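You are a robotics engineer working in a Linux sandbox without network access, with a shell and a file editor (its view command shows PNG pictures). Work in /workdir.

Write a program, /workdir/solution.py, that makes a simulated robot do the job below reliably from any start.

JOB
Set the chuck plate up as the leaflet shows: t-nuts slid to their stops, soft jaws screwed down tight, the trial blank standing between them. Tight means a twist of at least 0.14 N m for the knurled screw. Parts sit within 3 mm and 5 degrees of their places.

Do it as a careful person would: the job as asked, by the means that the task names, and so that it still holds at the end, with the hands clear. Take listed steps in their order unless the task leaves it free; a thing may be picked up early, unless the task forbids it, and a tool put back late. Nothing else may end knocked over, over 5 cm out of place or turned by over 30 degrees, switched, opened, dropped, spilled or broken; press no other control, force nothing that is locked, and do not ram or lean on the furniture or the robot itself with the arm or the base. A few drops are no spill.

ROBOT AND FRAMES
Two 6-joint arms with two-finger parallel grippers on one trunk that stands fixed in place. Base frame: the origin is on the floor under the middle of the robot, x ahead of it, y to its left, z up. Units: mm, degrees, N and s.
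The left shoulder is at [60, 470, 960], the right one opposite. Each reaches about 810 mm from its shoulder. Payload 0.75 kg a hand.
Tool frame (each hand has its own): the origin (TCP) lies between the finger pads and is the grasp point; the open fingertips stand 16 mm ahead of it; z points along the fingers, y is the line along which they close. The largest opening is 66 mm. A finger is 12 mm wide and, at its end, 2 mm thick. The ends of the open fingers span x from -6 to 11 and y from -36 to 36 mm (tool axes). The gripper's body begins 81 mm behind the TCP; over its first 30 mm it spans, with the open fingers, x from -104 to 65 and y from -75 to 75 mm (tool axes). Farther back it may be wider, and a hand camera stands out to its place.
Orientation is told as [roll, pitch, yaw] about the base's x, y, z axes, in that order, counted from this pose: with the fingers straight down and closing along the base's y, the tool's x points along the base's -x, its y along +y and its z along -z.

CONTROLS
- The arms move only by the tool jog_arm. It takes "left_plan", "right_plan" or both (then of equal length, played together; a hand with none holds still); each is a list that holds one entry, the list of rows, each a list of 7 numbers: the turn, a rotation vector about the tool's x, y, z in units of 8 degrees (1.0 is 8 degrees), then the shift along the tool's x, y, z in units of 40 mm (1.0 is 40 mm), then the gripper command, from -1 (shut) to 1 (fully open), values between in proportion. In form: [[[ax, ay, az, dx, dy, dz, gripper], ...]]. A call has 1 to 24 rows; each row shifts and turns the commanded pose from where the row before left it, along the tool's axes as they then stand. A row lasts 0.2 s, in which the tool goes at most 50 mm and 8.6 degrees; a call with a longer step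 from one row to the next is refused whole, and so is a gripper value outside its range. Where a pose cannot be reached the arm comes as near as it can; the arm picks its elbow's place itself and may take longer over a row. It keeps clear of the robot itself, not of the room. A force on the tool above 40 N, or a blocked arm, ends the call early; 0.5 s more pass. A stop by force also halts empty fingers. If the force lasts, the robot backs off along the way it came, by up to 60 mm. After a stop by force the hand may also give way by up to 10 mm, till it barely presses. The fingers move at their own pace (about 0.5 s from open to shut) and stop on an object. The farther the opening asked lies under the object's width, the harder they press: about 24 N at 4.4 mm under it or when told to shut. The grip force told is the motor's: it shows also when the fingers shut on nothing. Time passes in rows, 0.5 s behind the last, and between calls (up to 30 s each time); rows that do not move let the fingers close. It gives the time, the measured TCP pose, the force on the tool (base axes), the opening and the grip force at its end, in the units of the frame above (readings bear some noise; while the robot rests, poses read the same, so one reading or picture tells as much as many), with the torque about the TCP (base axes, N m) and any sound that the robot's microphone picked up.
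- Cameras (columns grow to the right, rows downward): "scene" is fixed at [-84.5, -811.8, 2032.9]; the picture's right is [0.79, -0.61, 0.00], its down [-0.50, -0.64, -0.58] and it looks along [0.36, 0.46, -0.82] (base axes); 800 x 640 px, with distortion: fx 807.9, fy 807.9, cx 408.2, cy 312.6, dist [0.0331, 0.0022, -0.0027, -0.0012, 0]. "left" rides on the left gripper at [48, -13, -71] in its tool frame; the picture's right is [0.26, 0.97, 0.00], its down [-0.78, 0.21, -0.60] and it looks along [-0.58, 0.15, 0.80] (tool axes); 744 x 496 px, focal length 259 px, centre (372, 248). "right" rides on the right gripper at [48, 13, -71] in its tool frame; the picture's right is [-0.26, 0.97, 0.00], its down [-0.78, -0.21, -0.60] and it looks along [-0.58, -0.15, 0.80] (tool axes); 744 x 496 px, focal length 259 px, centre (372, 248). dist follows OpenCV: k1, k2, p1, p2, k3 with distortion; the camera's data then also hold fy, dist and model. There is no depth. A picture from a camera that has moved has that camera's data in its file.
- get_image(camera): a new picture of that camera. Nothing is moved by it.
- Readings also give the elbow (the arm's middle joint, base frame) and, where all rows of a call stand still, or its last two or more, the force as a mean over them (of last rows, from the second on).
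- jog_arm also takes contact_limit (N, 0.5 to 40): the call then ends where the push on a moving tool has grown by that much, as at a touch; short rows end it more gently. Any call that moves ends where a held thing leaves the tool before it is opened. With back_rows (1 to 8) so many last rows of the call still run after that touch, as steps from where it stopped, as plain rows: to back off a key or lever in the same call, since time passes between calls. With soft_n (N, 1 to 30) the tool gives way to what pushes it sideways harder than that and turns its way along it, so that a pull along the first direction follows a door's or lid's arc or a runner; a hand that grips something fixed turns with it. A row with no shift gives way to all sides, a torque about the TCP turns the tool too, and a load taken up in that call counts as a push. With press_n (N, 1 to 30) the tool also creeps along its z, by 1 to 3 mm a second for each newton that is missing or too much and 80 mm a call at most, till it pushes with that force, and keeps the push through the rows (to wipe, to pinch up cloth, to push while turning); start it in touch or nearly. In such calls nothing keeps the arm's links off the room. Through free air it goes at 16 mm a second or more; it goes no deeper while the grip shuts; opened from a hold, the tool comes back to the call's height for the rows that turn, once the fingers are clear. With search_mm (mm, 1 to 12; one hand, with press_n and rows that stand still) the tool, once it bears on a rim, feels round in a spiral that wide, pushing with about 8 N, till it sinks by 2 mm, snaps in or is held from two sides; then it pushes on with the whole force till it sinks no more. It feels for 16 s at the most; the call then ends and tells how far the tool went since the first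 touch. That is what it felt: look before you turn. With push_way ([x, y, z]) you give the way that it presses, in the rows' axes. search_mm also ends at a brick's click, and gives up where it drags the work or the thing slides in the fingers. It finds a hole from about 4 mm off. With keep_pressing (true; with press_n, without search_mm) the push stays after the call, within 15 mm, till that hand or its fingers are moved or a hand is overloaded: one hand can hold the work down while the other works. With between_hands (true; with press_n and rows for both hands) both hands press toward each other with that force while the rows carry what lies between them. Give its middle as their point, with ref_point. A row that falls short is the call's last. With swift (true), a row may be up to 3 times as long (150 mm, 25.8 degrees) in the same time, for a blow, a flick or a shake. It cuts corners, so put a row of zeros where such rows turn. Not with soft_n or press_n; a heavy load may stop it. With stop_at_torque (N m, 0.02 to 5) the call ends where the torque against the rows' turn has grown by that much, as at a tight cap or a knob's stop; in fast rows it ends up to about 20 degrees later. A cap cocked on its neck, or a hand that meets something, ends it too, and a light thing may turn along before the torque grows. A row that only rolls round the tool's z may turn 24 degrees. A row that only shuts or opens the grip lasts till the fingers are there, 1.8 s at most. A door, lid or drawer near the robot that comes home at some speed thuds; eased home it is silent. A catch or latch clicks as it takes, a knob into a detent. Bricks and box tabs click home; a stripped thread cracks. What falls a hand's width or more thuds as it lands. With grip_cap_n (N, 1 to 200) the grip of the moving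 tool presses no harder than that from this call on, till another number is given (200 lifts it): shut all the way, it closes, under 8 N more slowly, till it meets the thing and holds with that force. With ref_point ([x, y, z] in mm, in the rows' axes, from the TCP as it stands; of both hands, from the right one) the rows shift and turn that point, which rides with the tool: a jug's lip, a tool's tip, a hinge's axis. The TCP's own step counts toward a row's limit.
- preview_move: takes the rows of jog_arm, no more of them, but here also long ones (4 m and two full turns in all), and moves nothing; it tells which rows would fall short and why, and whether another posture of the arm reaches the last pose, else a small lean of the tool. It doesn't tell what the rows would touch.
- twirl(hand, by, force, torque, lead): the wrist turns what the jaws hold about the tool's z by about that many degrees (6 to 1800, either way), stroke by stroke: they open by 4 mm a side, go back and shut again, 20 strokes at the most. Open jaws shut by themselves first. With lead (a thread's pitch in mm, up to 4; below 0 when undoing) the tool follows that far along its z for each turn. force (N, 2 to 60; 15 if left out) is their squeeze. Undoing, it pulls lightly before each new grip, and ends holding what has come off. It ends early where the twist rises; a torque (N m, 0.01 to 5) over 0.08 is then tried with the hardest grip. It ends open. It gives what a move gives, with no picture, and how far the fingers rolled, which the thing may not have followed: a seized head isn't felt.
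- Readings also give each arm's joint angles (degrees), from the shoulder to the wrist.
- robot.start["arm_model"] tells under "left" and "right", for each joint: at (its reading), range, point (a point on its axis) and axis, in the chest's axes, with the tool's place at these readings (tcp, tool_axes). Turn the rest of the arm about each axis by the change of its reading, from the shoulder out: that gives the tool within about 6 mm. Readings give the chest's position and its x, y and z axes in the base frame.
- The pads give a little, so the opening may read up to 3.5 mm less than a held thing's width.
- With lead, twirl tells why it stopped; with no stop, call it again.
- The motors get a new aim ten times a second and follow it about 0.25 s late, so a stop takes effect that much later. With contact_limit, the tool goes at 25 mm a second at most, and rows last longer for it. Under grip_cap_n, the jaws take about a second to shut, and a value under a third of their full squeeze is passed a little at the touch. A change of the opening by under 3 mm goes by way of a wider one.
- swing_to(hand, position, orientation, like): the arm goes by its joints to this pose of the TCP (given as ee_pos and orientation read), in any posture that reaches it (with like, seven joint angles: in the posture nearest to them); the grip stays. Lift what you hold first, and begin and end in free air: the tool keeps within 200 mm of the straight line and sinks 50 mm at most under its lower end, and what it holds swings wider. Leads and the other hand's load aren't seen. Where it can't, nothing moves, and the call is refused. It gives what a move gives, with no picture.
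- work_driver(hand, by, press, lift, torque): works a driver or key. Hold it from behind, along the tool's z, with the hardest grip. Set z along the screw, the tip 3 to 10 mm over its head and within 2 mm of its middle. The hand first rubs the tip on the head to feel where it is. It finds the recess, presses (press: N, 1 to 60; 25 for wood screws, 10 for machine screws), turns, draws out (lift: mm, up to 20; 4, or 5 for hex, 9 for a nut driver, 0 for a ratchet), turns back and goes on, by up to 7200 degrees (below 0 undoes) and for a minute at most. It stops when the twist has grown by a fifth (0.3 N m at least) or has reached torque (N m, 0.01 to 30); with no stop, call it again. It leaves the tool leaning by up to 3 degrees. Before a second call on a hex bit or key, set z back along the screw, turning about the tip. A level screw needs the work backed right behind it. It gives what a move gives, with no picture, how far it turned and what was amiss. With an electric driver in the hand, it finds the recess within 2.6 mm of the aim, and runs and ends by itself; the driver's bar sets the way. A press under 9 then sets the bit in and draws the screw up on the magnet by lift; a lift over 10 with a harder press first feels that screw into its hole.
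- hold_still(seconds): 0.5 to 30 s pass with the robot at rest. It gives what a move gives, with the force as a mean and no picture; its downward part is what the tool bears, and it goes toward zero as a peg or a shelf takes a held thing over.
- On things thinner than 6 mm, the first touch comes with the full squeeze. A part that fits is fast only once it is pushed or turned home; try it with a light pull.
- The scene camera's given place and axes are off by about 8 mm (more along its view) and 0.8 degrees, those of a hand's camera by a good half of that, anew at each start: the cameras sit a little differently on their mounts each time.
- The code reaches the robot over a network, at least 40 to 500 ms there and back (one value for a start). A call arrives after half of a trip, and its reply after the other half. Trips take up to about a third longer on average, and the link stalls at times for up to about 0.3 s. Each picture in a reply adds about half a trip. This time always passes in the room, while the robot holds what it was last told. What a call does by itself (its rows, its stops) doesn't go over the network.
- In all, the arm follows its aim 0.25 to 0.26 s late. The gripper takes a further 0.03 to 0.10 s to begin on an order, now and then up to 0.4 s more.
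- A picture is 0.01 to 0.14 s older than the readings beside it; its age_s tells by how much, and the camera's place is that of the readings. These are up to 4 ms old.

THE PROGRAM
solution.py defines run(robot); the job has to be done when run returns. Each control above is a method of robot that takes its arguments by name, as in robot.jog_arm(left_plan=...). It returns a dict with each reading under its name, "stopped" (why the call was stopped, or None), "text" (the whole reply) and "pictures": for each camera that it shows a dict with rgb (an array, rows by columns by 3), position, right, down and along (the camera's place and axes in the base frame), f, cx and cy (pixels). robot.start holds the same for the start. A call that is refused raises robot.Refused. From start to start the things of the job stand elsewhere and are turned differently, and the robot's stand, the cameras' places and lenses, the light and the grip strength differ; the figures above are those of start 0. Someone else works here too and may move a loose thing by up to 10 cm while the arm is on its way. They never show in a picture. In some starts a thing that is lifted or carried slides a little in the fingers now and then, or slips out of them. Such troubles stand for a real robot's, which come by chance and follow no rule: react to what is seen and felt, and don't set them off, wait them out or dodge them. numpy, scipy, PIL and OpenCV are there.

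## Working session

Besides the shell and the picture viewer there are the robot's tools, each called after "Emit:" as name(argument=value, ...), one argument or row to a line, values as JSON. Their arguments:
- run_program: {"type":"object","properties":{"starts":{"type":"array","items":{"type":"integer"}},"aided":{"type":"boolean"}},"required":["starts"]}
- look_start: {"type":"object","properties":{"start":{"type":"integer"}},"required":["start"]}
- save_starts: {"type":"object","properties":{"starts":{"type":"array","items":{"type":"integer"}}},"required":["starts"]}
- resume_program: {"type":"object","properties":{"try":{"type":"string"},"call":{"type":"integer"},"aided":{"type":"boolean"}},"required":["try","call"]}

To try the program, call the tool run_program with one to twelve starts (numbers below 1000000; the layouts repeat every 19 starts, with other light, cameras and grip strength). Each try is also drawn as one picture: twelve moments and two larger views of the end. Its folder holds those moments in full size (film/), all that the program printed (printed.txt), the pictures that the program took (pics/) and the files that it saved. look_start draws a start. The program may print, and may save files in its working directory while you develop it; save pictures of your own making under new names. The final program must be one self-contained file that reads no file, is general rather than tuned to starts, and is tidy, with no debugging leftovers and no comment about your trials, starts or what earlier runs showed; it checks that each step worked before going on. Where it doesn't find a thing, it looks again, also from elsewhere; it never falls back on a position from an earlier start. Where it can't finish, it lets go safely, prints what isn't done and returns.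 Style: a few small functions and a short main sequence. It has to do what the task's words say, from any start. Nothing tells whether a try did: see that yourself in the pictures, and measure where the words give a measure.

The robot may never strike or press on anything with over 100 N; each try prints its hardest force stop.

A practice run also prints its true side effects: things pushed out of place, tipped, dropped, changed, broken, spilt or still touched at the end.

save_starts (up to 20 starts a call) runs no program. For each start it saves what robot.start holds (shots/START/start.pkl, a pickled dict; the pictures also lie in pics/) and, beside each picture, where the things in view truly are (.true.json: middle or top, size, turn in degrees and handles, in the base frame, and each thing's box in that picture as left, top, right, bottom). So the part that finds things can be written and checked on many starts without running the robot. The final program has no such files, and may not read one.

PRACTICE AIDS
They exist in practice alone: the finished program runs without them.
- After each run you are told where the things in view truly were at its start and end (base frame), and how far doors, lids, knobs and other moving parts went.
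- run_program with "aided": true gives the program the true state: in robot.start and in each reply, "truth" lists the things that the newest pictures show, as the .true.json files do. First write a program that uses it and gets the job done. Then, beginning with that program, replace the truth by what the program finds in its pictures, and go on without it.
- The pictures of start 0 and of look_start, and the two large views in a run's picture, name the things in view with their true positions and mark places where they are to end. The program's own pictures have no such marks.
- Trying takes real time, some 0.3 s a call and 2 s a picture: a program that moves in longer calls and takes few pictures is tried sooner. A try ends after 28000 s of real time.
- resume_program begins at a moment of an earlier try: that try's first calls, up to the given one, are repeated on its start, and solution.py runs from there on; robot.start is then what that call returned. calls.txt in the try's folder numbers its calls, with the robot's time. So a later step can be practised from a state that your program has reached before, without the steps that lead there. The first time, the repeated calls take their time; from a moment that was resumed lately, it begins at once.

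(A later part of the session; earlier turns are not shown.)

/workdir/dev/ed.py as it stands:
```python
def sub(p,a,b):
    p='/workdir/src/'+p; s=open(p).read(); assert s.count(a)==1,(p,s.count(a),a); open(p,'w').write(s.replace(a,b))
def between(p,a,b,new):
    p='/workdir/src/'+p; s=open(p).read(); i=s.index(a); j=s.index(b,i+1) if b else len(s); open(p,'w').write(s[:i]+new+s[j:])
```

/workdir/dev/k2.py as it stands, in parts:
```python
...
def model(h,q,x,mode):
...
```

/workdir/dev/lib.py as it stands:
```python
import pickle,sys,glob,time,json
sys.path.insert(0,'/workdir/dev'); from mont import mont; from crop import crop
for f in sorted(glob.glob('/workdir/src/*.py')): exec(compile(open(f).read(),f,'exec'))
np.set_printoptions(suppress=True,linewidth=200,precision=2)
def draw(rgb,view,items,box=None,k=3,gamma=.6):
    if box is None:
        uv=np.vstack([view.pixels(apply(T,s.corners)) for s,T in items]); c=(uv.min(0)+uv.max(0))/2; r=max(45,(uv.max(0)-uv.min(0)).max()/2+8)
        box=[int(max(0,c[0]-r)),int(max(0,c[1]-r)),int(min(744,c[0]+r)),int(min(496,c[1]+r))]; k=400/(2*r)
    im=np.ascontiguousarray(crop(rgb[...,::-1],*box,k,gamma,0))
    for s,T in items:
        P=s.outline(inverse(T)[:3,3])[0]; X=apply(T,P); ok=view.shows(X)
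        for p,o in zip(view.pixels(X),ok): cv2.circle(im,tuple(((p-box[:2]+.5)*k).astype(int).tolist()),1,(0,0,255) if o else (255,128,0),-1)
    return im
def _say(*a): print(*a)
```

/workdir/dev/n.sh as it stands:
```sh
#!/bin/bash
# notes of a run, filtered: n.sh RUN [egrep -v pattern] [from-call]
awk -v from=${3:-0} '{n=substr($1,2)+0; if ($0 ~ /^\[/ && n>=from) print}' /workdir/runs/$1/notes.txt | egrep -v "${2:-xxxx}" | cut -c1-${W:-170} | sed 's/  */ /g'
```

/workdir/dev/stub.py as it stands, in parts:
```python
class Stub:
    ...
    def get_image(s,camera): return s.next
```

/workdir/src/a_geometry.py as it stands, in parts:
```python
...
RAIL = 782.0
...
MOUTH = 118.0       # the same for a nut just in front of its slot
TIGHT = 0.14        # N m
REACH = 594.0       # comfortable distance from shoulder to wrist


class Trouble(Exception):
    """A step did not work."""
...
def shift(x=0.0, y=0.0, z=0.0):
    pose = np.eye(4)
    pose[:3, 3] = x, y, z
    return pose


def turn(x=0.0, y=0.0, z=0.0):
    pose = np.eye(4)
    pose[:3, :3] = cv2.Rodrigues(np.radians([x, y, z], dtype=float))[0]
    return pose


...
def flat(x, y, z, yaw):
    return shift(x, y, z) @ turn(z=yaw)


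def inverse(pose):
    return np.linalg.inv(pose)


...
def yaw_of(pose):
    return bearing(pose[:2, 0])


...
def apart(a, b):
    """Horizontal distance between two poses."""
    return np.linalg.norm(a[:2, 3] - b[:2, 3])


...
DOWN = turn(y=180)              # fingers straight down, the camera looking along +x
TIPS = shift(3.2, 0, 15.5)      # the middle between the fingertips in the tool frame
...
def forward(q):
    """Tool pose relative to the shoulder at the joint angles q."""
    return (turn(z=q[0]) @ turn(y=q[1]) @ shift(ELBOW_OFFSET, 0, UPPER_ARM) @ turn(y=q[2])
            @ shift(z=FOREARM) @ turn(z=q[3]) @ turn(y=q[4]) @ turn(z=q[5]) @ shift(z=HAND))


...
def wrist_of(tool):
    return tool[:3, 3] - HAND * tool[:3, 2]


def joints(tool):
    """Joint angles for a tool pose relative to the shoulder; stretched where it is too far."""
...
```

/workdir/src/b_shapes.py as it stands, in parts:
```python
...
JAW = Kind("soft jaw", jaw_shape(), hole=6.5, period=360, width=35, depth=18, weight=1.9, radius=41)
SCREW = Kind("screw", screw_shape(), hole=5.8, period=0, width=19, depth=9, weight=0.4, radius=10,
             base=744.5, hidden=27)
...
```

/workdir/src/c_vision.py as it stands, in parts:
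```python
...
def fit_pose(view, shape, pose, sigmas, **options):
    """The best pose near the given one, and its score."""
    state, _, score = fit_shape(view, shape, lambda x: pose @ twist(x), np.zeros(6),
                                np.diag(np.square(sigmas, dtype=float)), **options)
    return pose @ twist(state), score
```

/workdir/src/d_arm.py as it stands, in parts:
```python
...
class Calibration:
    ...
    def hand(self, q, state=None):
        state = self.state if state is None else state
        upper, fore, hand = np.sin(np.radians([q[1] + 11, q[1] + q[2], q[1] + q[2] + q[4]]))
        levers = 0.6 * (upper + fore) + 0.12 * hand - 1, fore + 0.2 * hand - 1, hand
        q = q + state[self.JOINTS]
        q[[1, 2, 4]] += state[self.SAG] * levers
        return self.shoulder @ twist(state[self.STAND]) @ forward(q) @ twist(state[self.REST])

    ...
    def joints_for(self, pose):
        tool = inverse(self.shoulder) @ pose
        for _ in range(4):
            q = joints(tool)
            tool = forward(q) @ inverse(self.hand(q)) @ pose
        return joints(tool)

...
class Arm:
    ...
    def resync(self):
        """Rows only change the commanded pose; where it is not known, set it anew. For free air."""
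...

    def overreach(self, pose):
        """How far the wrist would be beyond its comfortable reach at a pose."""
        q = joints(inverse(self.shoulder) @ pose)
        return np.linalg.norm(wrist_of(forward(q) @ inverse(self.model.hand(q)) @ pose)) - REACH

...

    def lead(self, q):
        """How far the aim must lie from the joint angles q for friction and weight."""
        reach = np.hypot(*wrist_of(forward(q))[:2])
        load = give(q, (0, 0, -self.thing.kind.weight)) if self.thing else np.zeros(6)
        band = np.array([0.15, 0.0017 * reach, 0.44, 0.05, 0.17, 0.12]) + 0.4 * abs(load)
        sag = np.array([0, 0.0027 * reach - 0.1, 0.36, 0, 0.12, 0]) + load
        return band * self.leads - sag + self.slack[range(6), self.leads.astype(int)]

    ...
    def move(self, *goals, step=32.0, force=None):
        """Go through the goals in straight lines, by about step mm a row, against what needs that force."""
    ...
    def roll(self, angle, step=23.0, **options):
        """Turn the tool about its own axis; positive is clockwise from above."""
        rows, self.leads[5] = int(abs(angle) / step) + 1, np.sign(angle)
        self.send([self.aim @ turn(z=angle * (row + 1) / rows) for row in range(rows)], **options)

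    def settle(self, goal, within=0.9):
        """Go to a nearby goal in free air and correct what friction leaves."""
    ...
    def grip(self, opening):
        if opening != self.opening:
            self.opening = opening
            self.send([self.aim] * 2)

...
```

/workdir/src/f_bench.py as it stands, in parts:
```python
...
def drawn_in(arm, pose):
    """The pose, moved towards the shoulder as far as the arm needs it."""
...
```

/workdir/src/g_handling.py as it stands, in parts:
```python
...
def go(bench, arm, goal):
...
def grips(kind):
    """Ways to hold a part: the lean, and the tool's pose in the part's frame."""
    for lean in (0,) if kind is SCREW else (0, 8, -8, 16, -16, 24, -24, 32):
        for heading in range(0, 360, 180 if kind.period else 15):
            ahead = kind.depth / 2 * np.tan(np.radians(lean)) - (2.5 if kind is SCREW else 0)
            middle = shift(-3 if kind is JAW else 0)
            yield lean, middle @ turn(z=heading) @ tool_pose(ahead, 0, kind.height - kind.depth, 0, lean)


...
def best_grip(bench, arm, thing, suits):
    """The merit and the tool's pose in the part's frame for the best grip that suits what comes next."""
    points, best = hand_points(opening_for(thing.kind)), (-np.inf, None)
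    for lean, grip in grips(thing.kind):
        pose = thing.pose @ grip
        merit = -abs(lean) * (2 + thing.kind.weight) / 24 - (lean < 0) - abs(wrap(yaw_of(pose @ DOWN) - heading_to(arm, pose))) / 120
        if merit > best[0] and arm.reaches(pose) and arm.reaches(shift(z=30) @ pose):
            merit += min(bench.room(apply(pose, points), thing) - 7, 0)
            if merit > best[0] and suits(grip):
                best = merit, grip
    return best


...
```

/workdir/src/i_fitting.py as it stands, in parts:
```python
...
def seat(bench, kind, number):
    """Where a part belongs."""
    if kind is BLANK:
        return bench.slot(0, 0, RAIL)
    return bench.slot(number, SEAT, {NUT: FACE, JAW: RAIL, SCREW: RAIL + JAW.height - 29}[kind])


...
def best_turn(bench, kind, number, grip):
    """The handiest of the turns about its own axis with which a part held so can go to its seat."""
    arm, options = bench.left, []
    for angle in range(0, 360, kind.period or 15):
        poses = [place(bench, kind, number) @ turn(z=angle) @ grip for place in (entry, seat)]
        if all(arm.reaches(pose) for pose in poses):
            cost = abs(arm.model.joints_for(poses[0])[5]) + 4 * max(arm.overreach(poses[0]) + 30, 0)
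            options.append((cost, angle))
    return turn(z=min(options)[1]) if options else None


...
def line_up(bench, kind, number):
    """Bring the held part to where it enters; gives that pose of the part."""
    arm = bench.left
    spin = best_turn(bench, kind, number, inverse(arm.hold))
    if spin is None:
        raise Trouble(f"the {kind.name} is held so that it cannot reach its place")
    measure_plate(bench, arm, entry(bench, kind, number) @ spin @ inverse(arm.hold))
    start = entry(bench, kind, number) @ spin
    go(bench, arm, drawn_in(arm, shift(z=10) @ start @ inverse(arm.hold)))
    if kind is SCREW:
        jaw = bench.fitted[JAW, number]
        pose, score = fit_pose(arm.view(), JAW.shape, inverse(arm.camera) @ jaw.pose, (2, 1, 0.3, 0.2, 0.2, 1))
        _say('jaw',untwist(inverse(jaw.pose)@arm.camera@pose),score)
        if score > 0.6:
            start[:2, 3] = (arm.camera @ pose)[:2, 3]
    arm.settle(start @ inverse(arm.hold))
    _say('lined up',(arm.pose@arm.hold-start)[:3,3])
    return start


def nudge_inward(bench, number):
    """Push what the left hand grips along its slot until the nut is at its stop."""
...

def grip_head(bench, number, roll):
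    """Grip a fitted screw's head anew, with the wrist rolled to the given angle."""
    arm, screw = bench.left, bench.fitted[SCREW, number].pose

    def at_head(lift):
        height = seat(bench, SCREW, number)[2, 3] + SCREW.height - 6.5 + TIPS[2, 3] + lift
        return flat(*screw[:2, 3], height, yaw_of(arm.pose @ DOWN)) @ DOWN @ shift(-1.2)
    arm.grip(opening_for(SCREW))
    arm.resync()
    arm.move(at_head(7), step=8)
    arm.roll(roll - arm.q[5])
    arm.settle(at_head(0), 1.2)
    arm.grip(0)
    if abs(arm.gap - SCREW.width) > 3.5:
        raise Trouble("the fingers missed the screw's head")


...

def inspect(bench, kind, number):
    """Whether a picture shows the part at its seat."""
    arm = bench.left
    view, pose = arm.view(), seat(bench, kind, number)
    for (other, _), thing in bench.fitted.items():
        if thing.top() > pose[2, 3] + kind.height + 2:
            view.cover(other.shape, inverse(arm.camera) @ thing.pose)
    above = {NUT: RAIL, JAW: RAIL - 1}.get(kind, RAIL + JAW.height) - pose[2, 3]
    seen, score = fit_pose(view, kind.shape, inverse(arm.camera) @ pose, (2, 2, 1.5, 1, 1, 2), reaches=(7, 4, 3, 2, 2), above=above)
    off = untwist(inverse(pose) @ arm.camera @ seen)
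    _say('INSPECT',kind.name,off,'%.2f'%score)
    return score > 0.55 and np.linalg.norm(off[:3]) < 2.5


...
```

View /workdir/v/m.jpg

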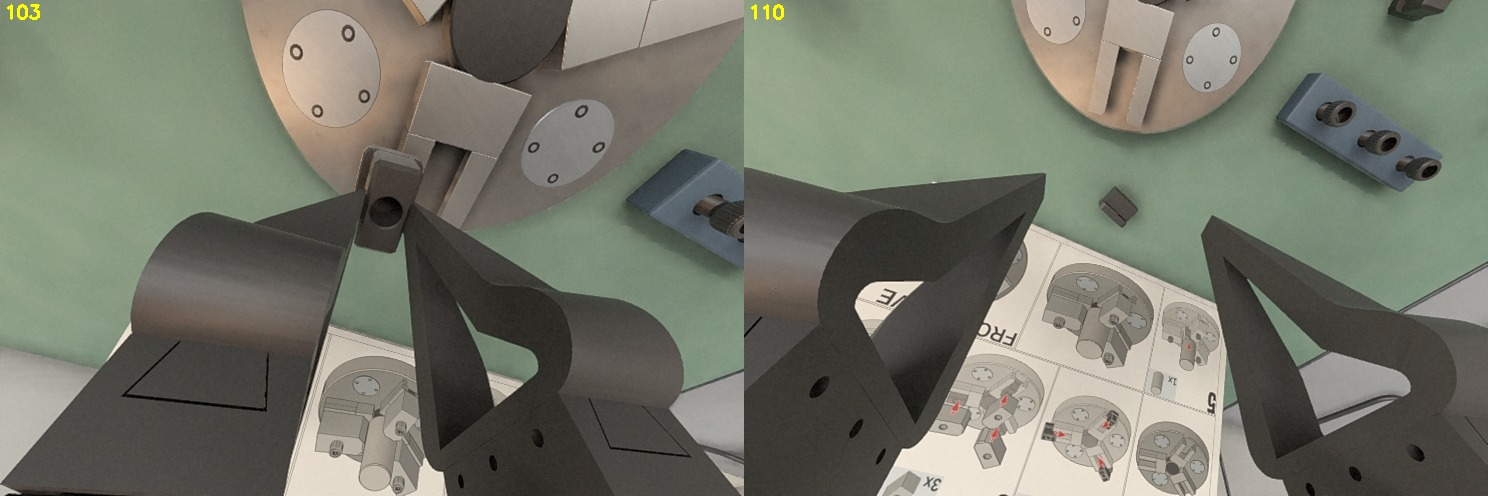

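```bash
cd /workdir/dev; cat > e1.py <<'E'
from ed import *
between('d_arm.py','    def overreach(self','    def lead(self','''    def overreach(self, pose, kind=None):
        """How far the wrist would be beyond its comfortable reach at a pose, with a part of that kind."""
        q = joints(inverse(self.shoulder) @ pose)
        wrist = wrist_of(forward(q) @ inverse(self.model.hand(q)) @ pose)
        weight = kind.weight if kind else self.thing.kind.weight if self.thing else 0
        return max(np.linalg.norm(wrist), np.hypot(*wrist[:2]) + 24 * (weight - 2)) - REACH

    def reaches(self, pose, kind=None):
        q = self.model.joints_for(pose)
        return self.overreach(pose, kind) <= 0 and abs(q[5]) < 168 and 20 < q[4] < 120 and q[1] < 66

''')
sub('g_handling.py','arm.reaches(pose) and arm.reaches(shift(z=30) @ pose)','arm.reaches(pose, thing.kind) and arm.reaches(shift(z=30) @ pose, thing.kind)')
sub('g_handling.py','(0,) if kind is SCREW else (0, 8,','(0, 8,')
sub('i_fitting.py','all(arm.reaches(pose) for','all(arm.reaches(pose, kind) for')
between('i_fitting.py','def grip_head','def inspect','''def grip_head(bench, number, roll, press=0):
    """Grip a fitted screw's head anew with the wrist at a given roll, the fingertips pressing on the jaw if asked."""
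    arm, screw = bench.left, bench.fitted[SCREW, number].pose

    def over_jaw(height):
        return flat(*screw[:2, 3], RAIL + JAW.height + height + TIPS[2, 3], yaw_of(arm.pose @ DOWN)) @ DOWN @ shift(-1.2)
    arm.grip(30)
    arm.resync()
    arm.move(over_jaw(13.5), step=8)
    arm.roll(roll - arm.q[5])
    arm.settle(over_jaw(5), 1.2)
    if press:
        arm.move(over_jaw(-1.5), step=2, force=(0, 0, -press))
    arm.grip(0)
    if abs(arm.gap - SCREW.width) > 3.5:
        raise Trouble("the fingers missed the screw's head")


def run_in(bench, number):
    """One stroke on a screw; tells whether it met resistance."""
    arm = bench.left
    grip_head(bench, number, -155)
    arm.move(shift(z=-1) @ arm.pose)
    try:
        arm.roll(310, 13.5, stop_at_torque=0.1)
    except Stopped:
        return True
    finally:
        _say('stroke q5 %.0f'%arm.q[5],arm.torque,arm.gap,(arm.pose@TIPS-bench.fitted[SCREW,number].pose)[:3,3]-(0,0,29),arm.reply['stopped'])
    return False


def wring(arm, peaks):
    """Turn a screw slowly until the pads have slipped on its knurls that often; gives the twist that it has borne."""
    start, torques = arm.pose, []
    while len(torques) < 20 and apart(arm.pose, start) < 3 and sum(torque > TIGHT for torque in torques) < peaks:
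        arm.roll(6, 3.1)
        torques.append(arm.torque)
    _R.get_image(camera='left')
    _say('wring',torques,(arm.pose-start)[:3,3],'%.1f'%((arm.pose@TIPS)[2,3]-816),arm.force,[(t['centre'],t['yaw']) for t in _R.truth if 'knurled' in t['name'] and np.hypot(*(t['centre'][:2]-start[:2,3]))<30])
    return np.mean(sorted(torques)[-3:]) - WRIST_FRICTION


def tighten(bench, number):
    """Screw a jaw down, with its nut at the stop."""
    arm = bench.left
    for _ in range(10):
        if not run_in(bench, number):
            continue
        grip_head(bench, number, 0)
        arm.roll(-60, 12)
        nudge_inward(bench, number)
        arm.move(arm.pose)
        bench.fitted[SCREW, number].pose[:2, 3] = seat(bench, SCREW, number)[:2, 3]
        if wring(arm, 2) < TIGHT / 2:
            continue
        twists = []
        for _ in range(2):
            grip_head(bench, number, -70, press=4)
            twists.append(wring(arm, 7))
        if max(twists) >= TIGHT:
            return True
    return False


''')
sub('a_geometry.py','TIGHT = 0.14        # N m\n','TIGHT = 0.14        # N m\nWRIST_FRICTION = 0.03\n')
sub('i_fitting.py','''    go(bench, arm, drawn_in(arm, shift(z=10) @ start @ inverse(arm.hold)))
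    if kind is SCREW:
        jaw = bench.fitted[JAW, number]
        pose, score = fit_pose(arm.view(), JAW''','''    go(bench, arm, drawn_in(arm, shift(z=10) @ start @ inverse(arm.hold)))
    view = arm.view()
    if kind is SCREW:
        jaw = bench.fitted[JAW, number]
        pose, score = fit_pose(view, JAW''')
E
python3 e1.py; ./mk.sh; cat pl.py | head -40
```

```text
from lib import *
class A:
    shoulder=shift(60,470,960)
    def overreach(p): return np.linalg.norm(wrist_of(inverse(A.shoulder)@p))-REACH
for s in range(19):
    T={}
    for f in sorted(glob.glob(f'/workdir/shots/{s}/pics/*.true.json')):
        for t in json.load(open(f))['things']: T[t['name'],tuple(t['centre'])]=t
    b=Bench.__new__(Bench); b.left=A; b.middle=shift(500,0,TABLE); b.loose=[]; b.blocks=[]; b.fitted={}
    K={'t-nut':NUT,'soft jaw':JAW,'knurled screw':SCREW,'trial blank':BLANK}
    for (n,c),t in T.items():
        if n in K: b.note(K[n],flat(*c,t['yaw']))
        if 'plate' in n: b.plate=Thing(PLATE,flat(*c[:2],FACE,t['yaw']))
    b.mat=b.cells()[...,0]>b.plate.pose[0,3]-205
    t0=time.time()
    try: P,C=plan_pulls(b); print(s,b.plate.pose[:2,3],[(n,a,5*len(p)-5,round(rail_grip(A,p[0],n)[1])) for n,a,p in P],P and P[-1][2][-1][:2,3].round(),[t.kind.name for t in C],'%.1fs'%(time.time()-t0))
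    except Trouble as e: print(s,e)
```

Emit:
run_program(
  starts=[8,41,1,14],
  aided=true,
)

```text
start 8: the program ran to its end; ended at 1293 s after 824 calls; force stops 0; side effects: none; picture: runs/023_start8/film.png
truly, at the start (base frame, mm): bare chuck plate middle [555.0, 70.0, 761.0], turned 180.0 degrees; t-nut middle [400.0, 438.0, 754.0], turned -2.0 degrees; soft jaw middle [414.0, -99.0, 757.0], turned -156.0 degrees; t-nut middle [414.0, 348.0, 754.0], turned 2.0 degrees; soft jaw middle [569.0, -268.0, 757.0], turned -159.0 degrees; t-nut middle [521.0, 336.0, 754.0], turned -52.0 degrees; soft jaw middle [396.0, -207.0, 757.0], turned 174.0 degrees; trial blank middle [583.0, -96.0, 777.0], turned 6.0 degrees; knurled screw middle [651.0, 359.0, 765.0], turned -119.0 degrees; knurled screw middle [627.0, 315.0, 765.0], turned -119.0 degrees; knurled screw middle [602.0, 272.0, 765.0], turned -119.0 degrees; screw holder middle [627.0, 315.0, 751.0], turned -119.0 degrees
truly, at the end (base frame, mm): bare chuck plate middle [454.0, 156.0, 761.0], turned -174.0 degrees; soft jaw middle [490.0, 107.0, 799.0], turned -54.0 degrees; soft jaw middle [393.0, 150.0, 799.0], turned -175.0 degrees; soft jaw middle [478.0, 212.0, 799.0], turned 65.0 degrees; trial blank middle [454.0, 156.0, 819.0], turned 15.0 degrees; knurled screw middle [492.0, 103.0, 807.0], turned 179.0 degrees; knurled screw middle [480.0, 217.0, 807.0], turned -168.0 degrees; screw holder middle [627.0, 315.0, 751.0], turned -119.0 degrees

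start 41: the program ran to its end; ended at 1109 s after 756 calls; force stops 0; side effects: none; picture: runs/023_start41/film.png
truly, at the start (base frame, mm): bare chuck plate middle [447.0, 160.0, 761.0], turned -17.0 degrees; t-nut middle [341.0, 447.0, 754.0], turned -48.0 degrees; soft jaw middle [395.0, -26.0, 757.0], turned 157.0 degrees; t-nut middle [347.0, 385.0, 754.0], turned -30.0 degrees; soft jaw middle [401.0, -152.0, 757.0], turned -154.0 degrees; t-nut middle [406.0, 391.0, 754.0], turned -9.0 degrees; soft jaw middle [337.0, -277.0, 757.0], turned 145.0 degrees; trial blank middle [506.0, -34.0, 777.0], turned 77.0 degrees; knurled screw middle [491.0, 450.0, 765.0], turned -90.0 degrees; knurled screw middle [491.0, 400.0, 765.0], turned -90.0 degrees; knurled screw middle [492.0, 350.0, 765.0], turned -90.0 degrees; screw holder middle [491.0, 400.0, 751.0], turned -90.0 degrees; leaflet middle [753.0, 219.0, 873.0], turned -76.0 degrees
truly, at the end (base frame, mm): bare chuck plate middle [447.0, 160.0, 761.0], turned -17.0 degrees; soft jaw middle [505.0, 142.0, 799.0], turned -17.0 degrees; soft jaw middle [433.0, 219.0, 799.0], turned 102.0 degrees; soft jaw middle [403.0, 119.0, 799.0], turned -137.0 degrees; trial blank middle [447.0, 160.0, 819.0], turned 98.0 degrees; knurled screw middle [432.0, 224.0, 807.0], turned -142.0 degrees; knurled screw middle [399.0, 115.0, 807.0], turned -153.0 degrees; knurled screw middle [510.0, 141.0, 807.0], turned -153.0 degrees; screw holder middle [491.0, 400.0, 751.0], turned -90.0 degrees; green sensor lead middle [383.0, 755.0, 743.0]; green plug middle [521.0, 731.0, 746.0], turned -90.0 degrees

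start 1: the program ran to its end; ended at 1064 s after 760 calls; force stops 0; side effects: none; picture: runs/023_start1/film.png
truly, at the start (base frame, mm): bare chuck plate middle [536.0, 123.0, 761.0], turned 0.0 degrees; t-nut middle [380.0, 445.0, 754.0], turned -14.0 degrees; soft jaw middle [422.0, -101.0, 757.0], turned 172.0 degrees; t-nut middle [456.0, 441.0, 754.0], turned 13.0 degrees; soft jaw middle [560.0, -183.0, 757.0], turned 179.0 degrees; t-nut middle [461.0, 276.0, 754.0], turned 15.0 degrees; soft jaw middle [471.0, -220.0, 757.0], turned 19.0 degrees; trial blank middle [644.0, -141.0, 777.0], turned 104.0 degrees; knurled screw middle [553.0, 484.0, 765.0], turned -109.0 degrees; knurled screw middle [537.0, 436.0, 765.0], turned -109.0 degrees; knurled screw middle [521.0, 389.0, 765.0], turned -109.0 degrees; screw holder middle [537.0, 436.0, 751.0], turned -109.0 degrees
truly, at the end (base frame, mm): bare chuck plate middle [480.0, 182.0, 761.0], turned -43.0 degrees; soft jaw middle [524.0, 141.0, 799.0], turned -44.0 degrees; soft jaw middle [421.0, 164.0, 799.0], turned -163.0 degrees; soft jaw middle [493.0, 241.0, 799.0], turned 77.0 degrees; trial blank middle [644.0, -141.0, 777.0], turned 104.0 degrees; knurled screw middle [528.0, 137.0, 807.0], turned 173.0 degrees; knurled screw middle [495.0, 246.0, 807.0], turned -172.0 degrees; knurled screw middle [417.0, 163.0, 807.0], turned -165.0 degrees; screw holder middle [537.0, 436.0, 751.0], turned -109.0 degrees; leaflet middle [833.0, 197.0, 873.0], turned -86.0 degrees
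Traceback (most recent call last):
  File "solution.py", line 1578, in run
    try: _run(_R)
         ~~~~^^^^
  File "solution.py", line 1549, in run
    fit(bench, BLANK, 0)
    ~~~^^^^^^^^^^^^^^^^^
  File "solution.py", line 1515, in fit
    fetch(bench, kind, lambda grip: best_turn(bench, kind, number, grip) is not None)
    ~~~~~^^^^^^^^^^^^^^^^^^^^^^^^^^^^^^^^^^^^^^^^^^^^^^^^^^^^^^^^^^^^^^^^^^^^^^^^^^^^
  File "solution.py", line 1141, in fetch
    raise Trouble(f"no {kind.name} could be taken up")
<run_path>.Trouble: no blank could be taken up

start 14: the program ran to its end; ended at 1046 s after 761 calls; force stops 0; side effects: none; picture: runs/023_start14/film.png
truly, at the start (base frame, mm): bare chuck plate middle [541.0, 147.0, 761.0], turned 113.0 degrees; t-nut middle [514.0, 361.0, 754.0], turned 5.0 degrees; soft jaw middle [446.0, -84.0, 757.0], turned 163.0 degrees; t-nut middle [446.0, 443.0, 754.0], turned -14.0 degrees; soft jaw middle [561.0, -218.0, 757.0], turned -173.0 degrees; t-nut middle [434.0, 345.0, 754.0], turned -5.0 degrees; soft jaw middle [405.0, -229.0, 757.0], turned 145.0 degrees; trial blank middle [667.0, -170.0, 777.0], turned -22.0 degrees; knurled screw middle [604.0, 444.0, 765.0], turned -89.0 degrees; knurled screw middle [606.0, 394.0, 765.0], turned -89.0 degrees; knurled screw middle [607.0, 344.0, 765.0], turned -89.0 degrees; screw holder middle [606.0, 394.0, 751.0], turned -89.0 degrees
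truly, at the end (base frame, mm): bare chuck plate middle [477.0, 196.0, 761.0], turned 73.0 degrees; soft jaw middle [518.0, 152.0, 799.0], turned -47.0 degrees; soft jaw middle [418.0, 183.0, 799.0], turned -168.0 degrees; soft jaw middle [495.0, 255.0, 799.0], turned 72.0 degrees; trial blank middle [667.0, -170.0, 777.0], turned -22.0 degrees; knurled screw middle [522.0, 148.0, 807.0], turned -156.0 degrees; knurled screw middle [413.0, 182.0, 807.0], turned -156.0 degrees; knurled screw middle [496.0, 259.0, 807.0], turned -138.0 degrees; screw holder middle [606.0, 394.0, 751.0], turned -89.0 degrees
Traceback (most recent call last):
  File "solution.py", line 1578, in run
    try: _run(_R)
         ~~~~^^^^
  File "solution.py", line 1549, in run
    fit(bench, BLANK, 0)
    ~~~^^^^^^^^^^^^^^^^^
  File "solution.py", line 1515, in fit
    fetch(bench, kind, lambda grip: best_turn(bench, kind, number, grip) is not None)
    ~~~~~^^^^^^^^^^^^^^^^^^^^^^^^^^^^^^^^^^^^^^^^^^^^^^^^^^^^^^^^^^^^^^^^^^^^^^^^^^^^
  File "solution.py", line 1141, in fetch
    raise Trouble(f"no {kind.name} could be taken up")
<run_path>.Trouble: no blank could be taken up
```

```bash
cd /workdir/dev; for s in 8 41 1 14; do echo == $s; grep -h "wring\|STOP\|NOT\|DROP\|TIGHT" ../runs/023_start$s/notes.txt | sed 's/\[0[^]]*\]/[..]/' | cut -c1-150 | head -16; done; grep -h wring ../runs/023_start41/notes.txt | cut -c1-130; python3 - <<'E'
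import json,glob
for f in sorted(glob.glob('/workdir/shots/*/pics/*.true.json')):
    for t in json.load(open(f))['things']:
        if not any(k in t['name'] for k in ('plate','nut','jaw','blank','screw','leaflet')): print(f.split('/')[3],t['name'],t['centre'],t.get('size'))
E
```

```text
== 8
[490 783s] wring [..] [-0.62 -1.57  0.01] 4.5 [ 5.  -6.1  0.4] [([492.0, 103.0, 807.0], -158.0)]
[505 800s] wring [..] [ 1.88 -0.3   0.09] -0.2 [-0.7  0.2 10.6] [([492.0, 103.0, 807.0], -172.0)]
[520 820s] wring [..] [ 0.37 -0.4   0.22] -0.1 [-1.7  0.7 10.7] [([492.0, 103.0, 807.0], 179.0)]
[520 820s] TIGHT True
[610 967s] wring [..] [-0.12 -1.77 -0.28] 3.1 [-2.8  0.5  1. ] [([480.0, 217.0, 807.0], -147.0)]
[625 984s] wring [..] [ 0.39 -0.58  0.19] -0.2 [-2.8 -0.1 11.5] [([480.0, 217.0, 807.0], -161.0)]
[639 1001s] wring [..] [ 0.69  0.21 -0.31] -0.3 [-5.1  2.4 12.9] [([480.0, 217.0, 807.0], -168.0)]
[639 1001s] TIGHT True
[733 1155s] wring [..] [-1.37 -2.63 -0.19] 4.7 [-1.5 -0.2  1.3] [([388.0, 149.0, 807.0], -172.0)]
[747 1172s] wring [..] [-1.99  0.22  0.04] -0.4 [-6.1  4.7 15.9] [([388.0, 149.0, 807.0], 171.0)]
[761 1190s] wring [..] [-3.2   0.93  0.15] -0.4 [-7.7  7.8 17.5] [([388.0, 149.0, 807.0], 165.0)]
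[761 1190s] TIGHT True
== 41
[147 219s] STOP the left arm: stopped in row 11 (left hand): the held thing left the tool; the commanded pose is now the measured one
[147 219s] DROPPED t-nut [265.04 369.65 755.39]
[427 632s] wring [..] [ 0.29  1.6  -0.  ] 3.8 [ 5.4 -2.6 -0.5] [([510.0, 141.0, 807.0], -133.0)]
[441 648s] wring [..] [-0.49 -0.31 -0.06] -0.5 [-2.1  2.3 11.9] [([510.0, 141.0, 807.0], -150.0)]
[455 663s] wring [..] [-1.91 -0.31 -0.37] -0.6 [-5.7  3.8 11.4] [([510.0, 141.0, 807.0], -153.0)]
[455 663s] TIGHT True
[547 808s] wring [..] [ 0.39 -2.78 -0.31] 2.3 [-0.8 -0.2 -0.5] [([432.0, 224.0, 807.0], -126.0)]
[560 822s] wring [..] [-3.21 -0.74  0.03] 0.0 [-2.5  0.3 14.8] [([432.0, 224.0, 807.0], -136.0)]
[577 842s] wring [..] [ 0.69 -0.61  0.09] -0.2 [-5.8  2.  14. ] [([432.0, 224.0, 807.0], -142.0)]
[577 842s] TIGHT True
[666 982s] wring [..] [-1.09 -0.22 -0.57] 3.4 [ 0.3 -1.6  4.9] [([399.0, 115.0, 807.0], -136.0)]
[682 1001s] wring [..] [-0.99 -0.32  0.13] -0.1 [-0.4  0.7 11.2] [([399.0, 115.0, 807.0], -149.0)]
[696 1017s] wring [..] [-2.51  1.07 -0.27] -0.3 [-8.3  6.5 17.9] [([399.0, 115.0, 807.0], -153.0)]
[696 1017s] TIGHT True
== 1
[482 685s] wring [..] [-1.24  2.22  0.91] 3.1 [-0.1  0.4 -7.5] [([527.0, 137.0, 807.0], -166.0)]
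[501 705s] wring [..] [-1.33  0.5   0.01] -0.7 [-5.4  3.2 11.4] [([527.0, 137.0, 807.0], 177.0)]
[515 721s] wring [..] [-1.12 -0.1  -0.09] -0.9 [-7.1  4.5  9.1] [([528.0, 137.0, 807.0], 173.0)]
[515 721s] TIGHT True
[606 858s] wring [..] [ 0.57 -1.57 -0.4 ] 1.7 [-1.6 -0.4  8.5] [([495.0, 246.0, 807.0], -152.0)]
[620 874s] wring [..] [-0.98 -0.57  0.  ] -0.9 [-5.   1.2 14.1] [([495.0, 246.0, 807.0], -168.0)]
[635 890s] wring [..] [-0.67  0.33  0.01] -1.0 [-2.6  0.7 13.2] [([495.0, 246.0, 807.0], -172.0)]
[635 890s] TIGHT True
[724 1024s] wring [..] [-0.51 -1.99 -0.4 ] 2.6 [-2.7 -0.8  3.4] [([417.0, 163.0, 807.0], -147.0)]
[739 1040s] wring [..] [-0.3 -0.2  0.1] -1.0 [-2.6  2.2 14.3] [([417.0, 163.0, 807.0], -160.0)]
[755 1056s] wring [..] [-1.41  0.3  -0.09] -0.9 [-4.8  4.  13. ] [([417.0, 163.0, 807.0], -165.0)]
[755 1056s] TIGHT True
== 14
[174 246s] STOP the left arm: stopped in row 8 (left hand): the held thing left the tool; the commanded pose is now the measured one
[174 246s] DROPPED t-nut [489.8 264.3 808.7]
[490 687s] wring [..] [-0.21 -0.07 -0.1 ] 3.9 [ 3.1 -3.4 -4.3] [([521.0, 148.0, 807.0], -138.0)]
[505 703s] wring [..] [-2.74 -1.71 -0.35] 0.1 [-5.8  3.7 10.6] [([521.0, 148.0, 807.0], -150.0)]
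[519 718s] wring [..] [-3.14 -0.57 -0.29] -0.1 [-8.7  4.5 16. ] [([522.0, 148.0, 807.0], -156.0)]
[519 718s] TIGHT True
[609 849s] wring [..] [-0.08 -2.07 -0.21] 3.6 [-1.  -0.5  1.1] [([496.0, 259.0, 807.0], -118.0)]
[623 864s] wring [..] [-2.75 -0.95 -0.3 ] 0.2 [-9.8  2.9 18.4] [([496.0, 259.0, 807.0], -133.0)]
[637 878s] wring [..] [-2.45 -1.04 -0.4 ] 0.1 [-7.4  1.6 18. ] [([496.0, 259.0, 807.0], -138.0)]
[637 878s] TIGHT True
[729 1011s] wring [..] [-0.41 -3.12 -0.09] 4.4 [-2.9  0.6  3.6] [([413.0, 182.0, 807.0], -137.0)]
[744 1027s] wring [..] [-3.32 -0.41 -0.28] 0.1 [-7.3  5.1 18.5] [([413.0, 182.0, 807.0], -152.0)]
[756 1039s] wring [..] [-3.02 -0.84  0.13] 0.3 [-6.5  3.9 17.5] [([413.0, 182.0, 807.0], -156.0)]
[756 1039s] TIGHT True
[427 632s] wring [0.02, 0.08, 0.02, 0.04, 0.04, 0.01, 0.05, 0.08, 0.14, 0.23, 0.15] [ 0.29  1.6  -0.  ] 3.8 [ 5.4 -2.6 -0.5] [([51
[441 648s] wring [0.24, 0.36, 0.3, 0.18, 0.21, 0.34, 0.36] [-0.49 -0.31 -0.06] -0.5 [-2.1  2.3 11.9] [([510.0, 141.0, 807.0], -150
[455 663s] wring [0.17, 0.18, 0.28, 0.2, 0.2, 0.22, 0.27] [-1.91 -0.31 -0.37] -0.6 [-5.7  3.8 11.4] [([510.0, 141.0, 807.0], -153.
[547 808s] wring [0.0, 0.08, 0.04, 0.01, 0.06, 0.03, 0.05, 0.09, 0.22, 0.2] [ 0.39 -2.78 -0.31] 2.3 [-0.8 -0.2 -0.5] [([432.0, 224
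[560 822s] wring [0.21, 0.18, 0.2, 0.29, 0.24, 0.25] [-3.21 -0.74  0.03] 0.0 [-2.5  0.3 14.8] [([432.0, 224.0, 807.0], -136.0)]
[577 842s] wring [0.15, 0.22, 0.14, 0.08, 0.18, 0.22, 0.16, 0.15, 0.14, 0.22] [ 0.69 -0.61  0.09] -0.2 [-5.8  2.  14. ] [([432.0, 
[666 982s] wring [0.05, 0.02, 0.06, 0.02, 0.02, 0.08, 0.14, 0.16, 0.13, 0.12, 0.1, 0.2] [-1.09 -0.22 -0.57] 3.4 [ 0.3 -1.6  4.9] [
[682 1001s] wring [0.1, 0.17, 0.26, 0.31, 0.24, 0.2, 0.12, 0.23, 0.27] [-0.99 -0.32  0.13] -0.1 [-0.4  0.7 11.2] [([399.0, 115.0, 
[696 1017s] wring [0.17, 0.27, 0.23, 0.19, 0.19, 0.25, 0.26] [-2.51  1.07 -0.27] -0.3 [-8.3  6.5 17.9] [([399.0, 115.0, 807.0], -1
10 green sensor lead [433.0, 705.0, 743.0] None
10 red plug [531.0, 776.0, 747.0] [16.0, 14.0, 50.0]
10 green plug [571.0, 729.0, 746.0] [15.0, 13.0, 50.0]
10 green plug [571.0, 681.0, 746.0] [15.0, 13.0, 50.0]
10 green sensor lead [433.0, 705.0, 743.0] None
10 red plug [531.0, 776.0, 747.0] [16.0, 14.0, 50.0]
10 green plug [571.0, 729.0, 746.0] [15.0, 13.0, 50.0]
10 green plug [571.0, 681.0, 746.0] [15.0, 13.0, 50.0]
10 green sensor lead [433.0, 705.0, 743.0] None
10 red plug [531.0, 776.0, 747.0] [16.0, 14.0, 50.0]
10 green plug [571.0, 729.0, 746.0] [15.0, 13.0, 50.0]
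10 green plug [571.0, 681.0, 746.0] [15.0, 13.0, 50.0]
9 green sensor lead [483.0, 805.0, 743.0] None
9 red plug [581.0, 876.0, 747.0] [16.0, 14.0, 50.0]
9 green plug [621.0, 781.0, 746.0] [15.0, 13.0, 50.0]
9 green plug [621.0, 829.0, 746.0] [15.0, 13.0, 50.0]
9 green sensor lead [483.0, 805.0, 743.0] None
9 red plug [581.0, 876.0, 747.0] [16.0, 14.0, 50.0]
9 green plug [621.0, 781.0, 746.0] [15.0, 13.0, 50.0]
9 green plug [621.0, 829.0, 746.0] [15.0, 13.0, 50.0]
9 green sensor lead [483.0, 805.0, 743.0] None
9 red plug [581.0, 876.0, 747.0] [16.0, 14.0, 50.0]
9 green plug [621.0, 781.0, 746.0] [15.0, 13.0, 50.0]
9 green plug [621.0, 829.0, 746.0] [15.0, 13.0, 50.0]
```

```bash
cd /workdir/dev; cat > sat.py <<'E'
from lib import *
rows=[]
for run in sorted(glob.glob('/workdir/runs/0[12]*_start*/log.pkl')):
    if int(run.split('/')[3][:3])<17: continue
    st,L=pickle.load(open(run,'rb'))
    for h in 'left','right':
        sh=shift(60,470 if h=='left' else -470,960)
        def pose(p,o):
            t=shift(*p); t[:3,:3]=Rotation.from_euler('xyz',o,degrees=True).as_matrix(); return inverse(sh)@t@DOWN
        aim=None
        for i,(k,kw,r) in enumerate(L,1):
            if k=='swing_to' and kw['hand']==h: aim=pose(kw['position'],kw['orientation']); continue
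            if k!='jog_arm' or h+'_plan' not in kw or aim is None: continue
            for row in kw[h+'_plan'][0]:
                row=np.array(row); aim=aim@shift(*row[3:6]*40)@turn(*row[:3]*8)
            p=pose(r[h+'_ee_pos'],r[h+'_orientation']); lag=(joints(aim)-joints(p))[1]
            g=r[h+'_finger_gap']; w=0 if r[h+'_grasp_force']<10 else 4 if g>45 else 1.9 if g>30 else 1 if g>10 else 0
            wr=np.hypot(*wrist_of(p)[:2]); tr=np.hypot(*p[:2,3])
            if lag<-2.4 and wr>500 and not r['stopped']: rows.append((w,wr,tr,lag,joints(p)[1],run.split('/')[3],h,i))
            if r['stopped']: aim=p
for w in (4,1.9,0):
    R=sorted([r for r in rows if r[0]==w],key=lambda r:-(r[1]+.3*r[2]))[:14 if w==4 else 6]
    for r in R: print('w %.1f wrist %.0f tip %.0f lag %.2f q1 %.0f'%r[:5],*r[5:])
print('big'); 
for r in sorted(rows,key=lambda r:r[3])[:12]: print('w %.1f wrist %.0f tip %.0f lag %.2f q1 %.0f'%r[:5],*r[5:])
E
python3 sat.py; W=160 ./n.sh 023_start14 'track|feed' 165 | head -20
```

```text
w 4.0 wrist 570 tip 671 lag -3.72 q1 57 018_start22 left 640
w 4.0 wrist 570 tip 667 lag -3.80 q1 57 018_start22 left 641
w 4.0 wrist 591 tip 587 lag -2.87 q1 61 019_start4 right 756
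w 4.0 wrist 587 tip 597 lag -5.83 q1 60 019_start0 left 809
w 4.0 wrist 583 tip 603 lag -4.39 q1 59 019_start0 left 808
w 4.0 wrist 585 tip 580 lag -3.48 q1 59 019_start4 left 781
w 4.0 wrist 570 tip 625 lag -3.55 q1 55 019_start3 right 617
w 4.0 wrist 570 tip 618 lag -3.41 q1 54 019_start0 right 785
w 4.0 wrist 582 tip 574 lag -2.44 q1 56 019_start0 left 812
w 4.0 wrist 546 tip 646 lag -3.36 q1 51 023_start8 right 777
w 4.0 wrist 570 tip 551 lag -2.68 q1 51 019_start0 left 815
w 4.0 wrist 542 tip 623 lag -2.65 q1 48 023_start41 right 717
w 4.0 wrist 541 tip 622 lag -3.05 q1 45 018_start22 left 644
w 4.0 wrist 534 tip 556 lag -3.01 q1 40 019_start0 left 816
w 1.9 wrist 590 tip 624 lag -2.66 q1 65 019_start0 left 319
w 1.9 wrist 591 tip 618 lag -2.89 q1 65 019_start4 left 400
w 1.9 wrist 592 tip 617 lag -3.17 q1 64 019_start4 left 401
w 1.9 wrist 588 tip 624 lag -3.12 q1 60 019_start0 left 322
w 1.9 wrist 588 tip 624 lag -2.75 q1 63 019_start0 left 321
w 1.9 wrist 586 tip 620 lag -2.78 q1 63 018_start4 left 282
w 0.0 wrist 589 tip 636 lag -2.93 q1 62 018_start0 left 75
w 0.0 wrist 589 tip 636 lag -2.46 q1 62 017_start0 left 80
w 0.0 wrist 590 tip 624 lag -2.80 q1 65 019_start0 left 318
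w 0.0 wrist 590 tip 623 lag -2.84 q1 64 019_start0 left 313
w 0.0 wrist 590 tip 623 lag -2.88 q1 63 019_start0 left 314
w 0.0 wrist 591 tip 617 lag -3.33 q1 62 017_start8 left 276
big
w 4.0 wrist 587 tip 597 lag -5.83 q1 60 019_start0 left 809
w 4.0 wrist 583 tip 603 lag -4.39 q1 59 019_start0 left 808
w 0.0 wrist 585 tip 588 lag -4.38 q1 57 023_start14 right 375
w 0.0 wrist 590 tip 592 lag -4.32 q1 62 023_start14 right 373
w 1.0 wrist 595 tip 623 lag -4.13 q1 65 023_start8 left 140
w 0.0 wrist 590 tip 598 lag -3.89 q1 62 023_start14 right 257
w 1.0 wrist 583 tip 580 lag -3.88 q1 56 023_start1 left 402
w 1.9 wrist 591 tip 593 lag -3.87 q1 65 018_start8 left 268
w 4.0 wrist 570 tip 667 lag -3.80 q1 57 018_start22 left 641
w 1.9 wrist 589 tip 592 lag -3.75 q1 63 023_start1 left 367
w 1.0 wrist 592 tip 620 lag -3.75 q1 64 023_start8 left 143
w 4.0 wrist 570 tip 671 lag -3.72 q1 57 018_start22 left 640
[165 235s] found t-nut [524.79 367.46 740. ] 6.2 off 0.2 0.2
[169 240s] at grip [ 0.85 0.07 -0.33 0.17 -0.02 -0.04]
[170 241s] gap 17.6
[171 241s] gripped [ 0.29 0.13 0.12 -0.03 0.01 0.16]
[174 246s] STOP the left arm: stopped in row 8 (left hand): the held thing left the tool; the commanded pose is now the measured one
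[174 246s] DROPPED t-nut [489.8 264.3 808.7]
[179 251s] [('t-nut', [494.0, 326.0, 754.0], 0), ('t-nut', [521.0, 148.0, 780.0], 0), ('t-nut', [496.0, 259.0, 780.0], 0)]
[200 286s] found t-nut [505.67 331.98 740. ] 0.7 off 2.4 1.1
[202 288s] found t-nut [505.29 332.11 740. ] 0.4 off 0.4 -0.3
[205 292s] at grip [-0.1 -0.04 -0.13 -0.03 -0.18 -0.22]
[206 293s] gap 17.6
[207 293s] gripped [ 0.27 -0.23 0.17 -0.06 0.01 0.31]
[211 299s] hold t-nut [-0.04 0.06 0.07 -0.06 -0.12 0.02] 0.85 [-0.15 0.09 0.26 -0.08 -0.09 0.04] 0.85
[211 299s] plate [ 0.32 0.35 -0.19] tries 1 from [80. 0. 36.] [489.72 203.37] -46.2 [([477.0, 196.0], 73.0)]
[214 303s] hold t-nut [ 0.02 0.03 0.05 -0.01 -0.1 0.03] 0.87 [-0.06 0.06 0.25 -0.17 -0.12 0.07] 0.86
[215 304s] lined up [-0.15 -0.19 0.14]
[228 321s] nudge 0.10930429869682438 [-8.9 0.4 1.1]
[228 321s] FIT t-nut 2 True
[232 325s] INSPECT t-nut [-0.28 -0.03 -0.2 -0.13 0.05 -0.03] 0.96
[236 333s] found soft jaw [451.8 -79.44 740. ] 163.3 off 6.5 -0.1
```

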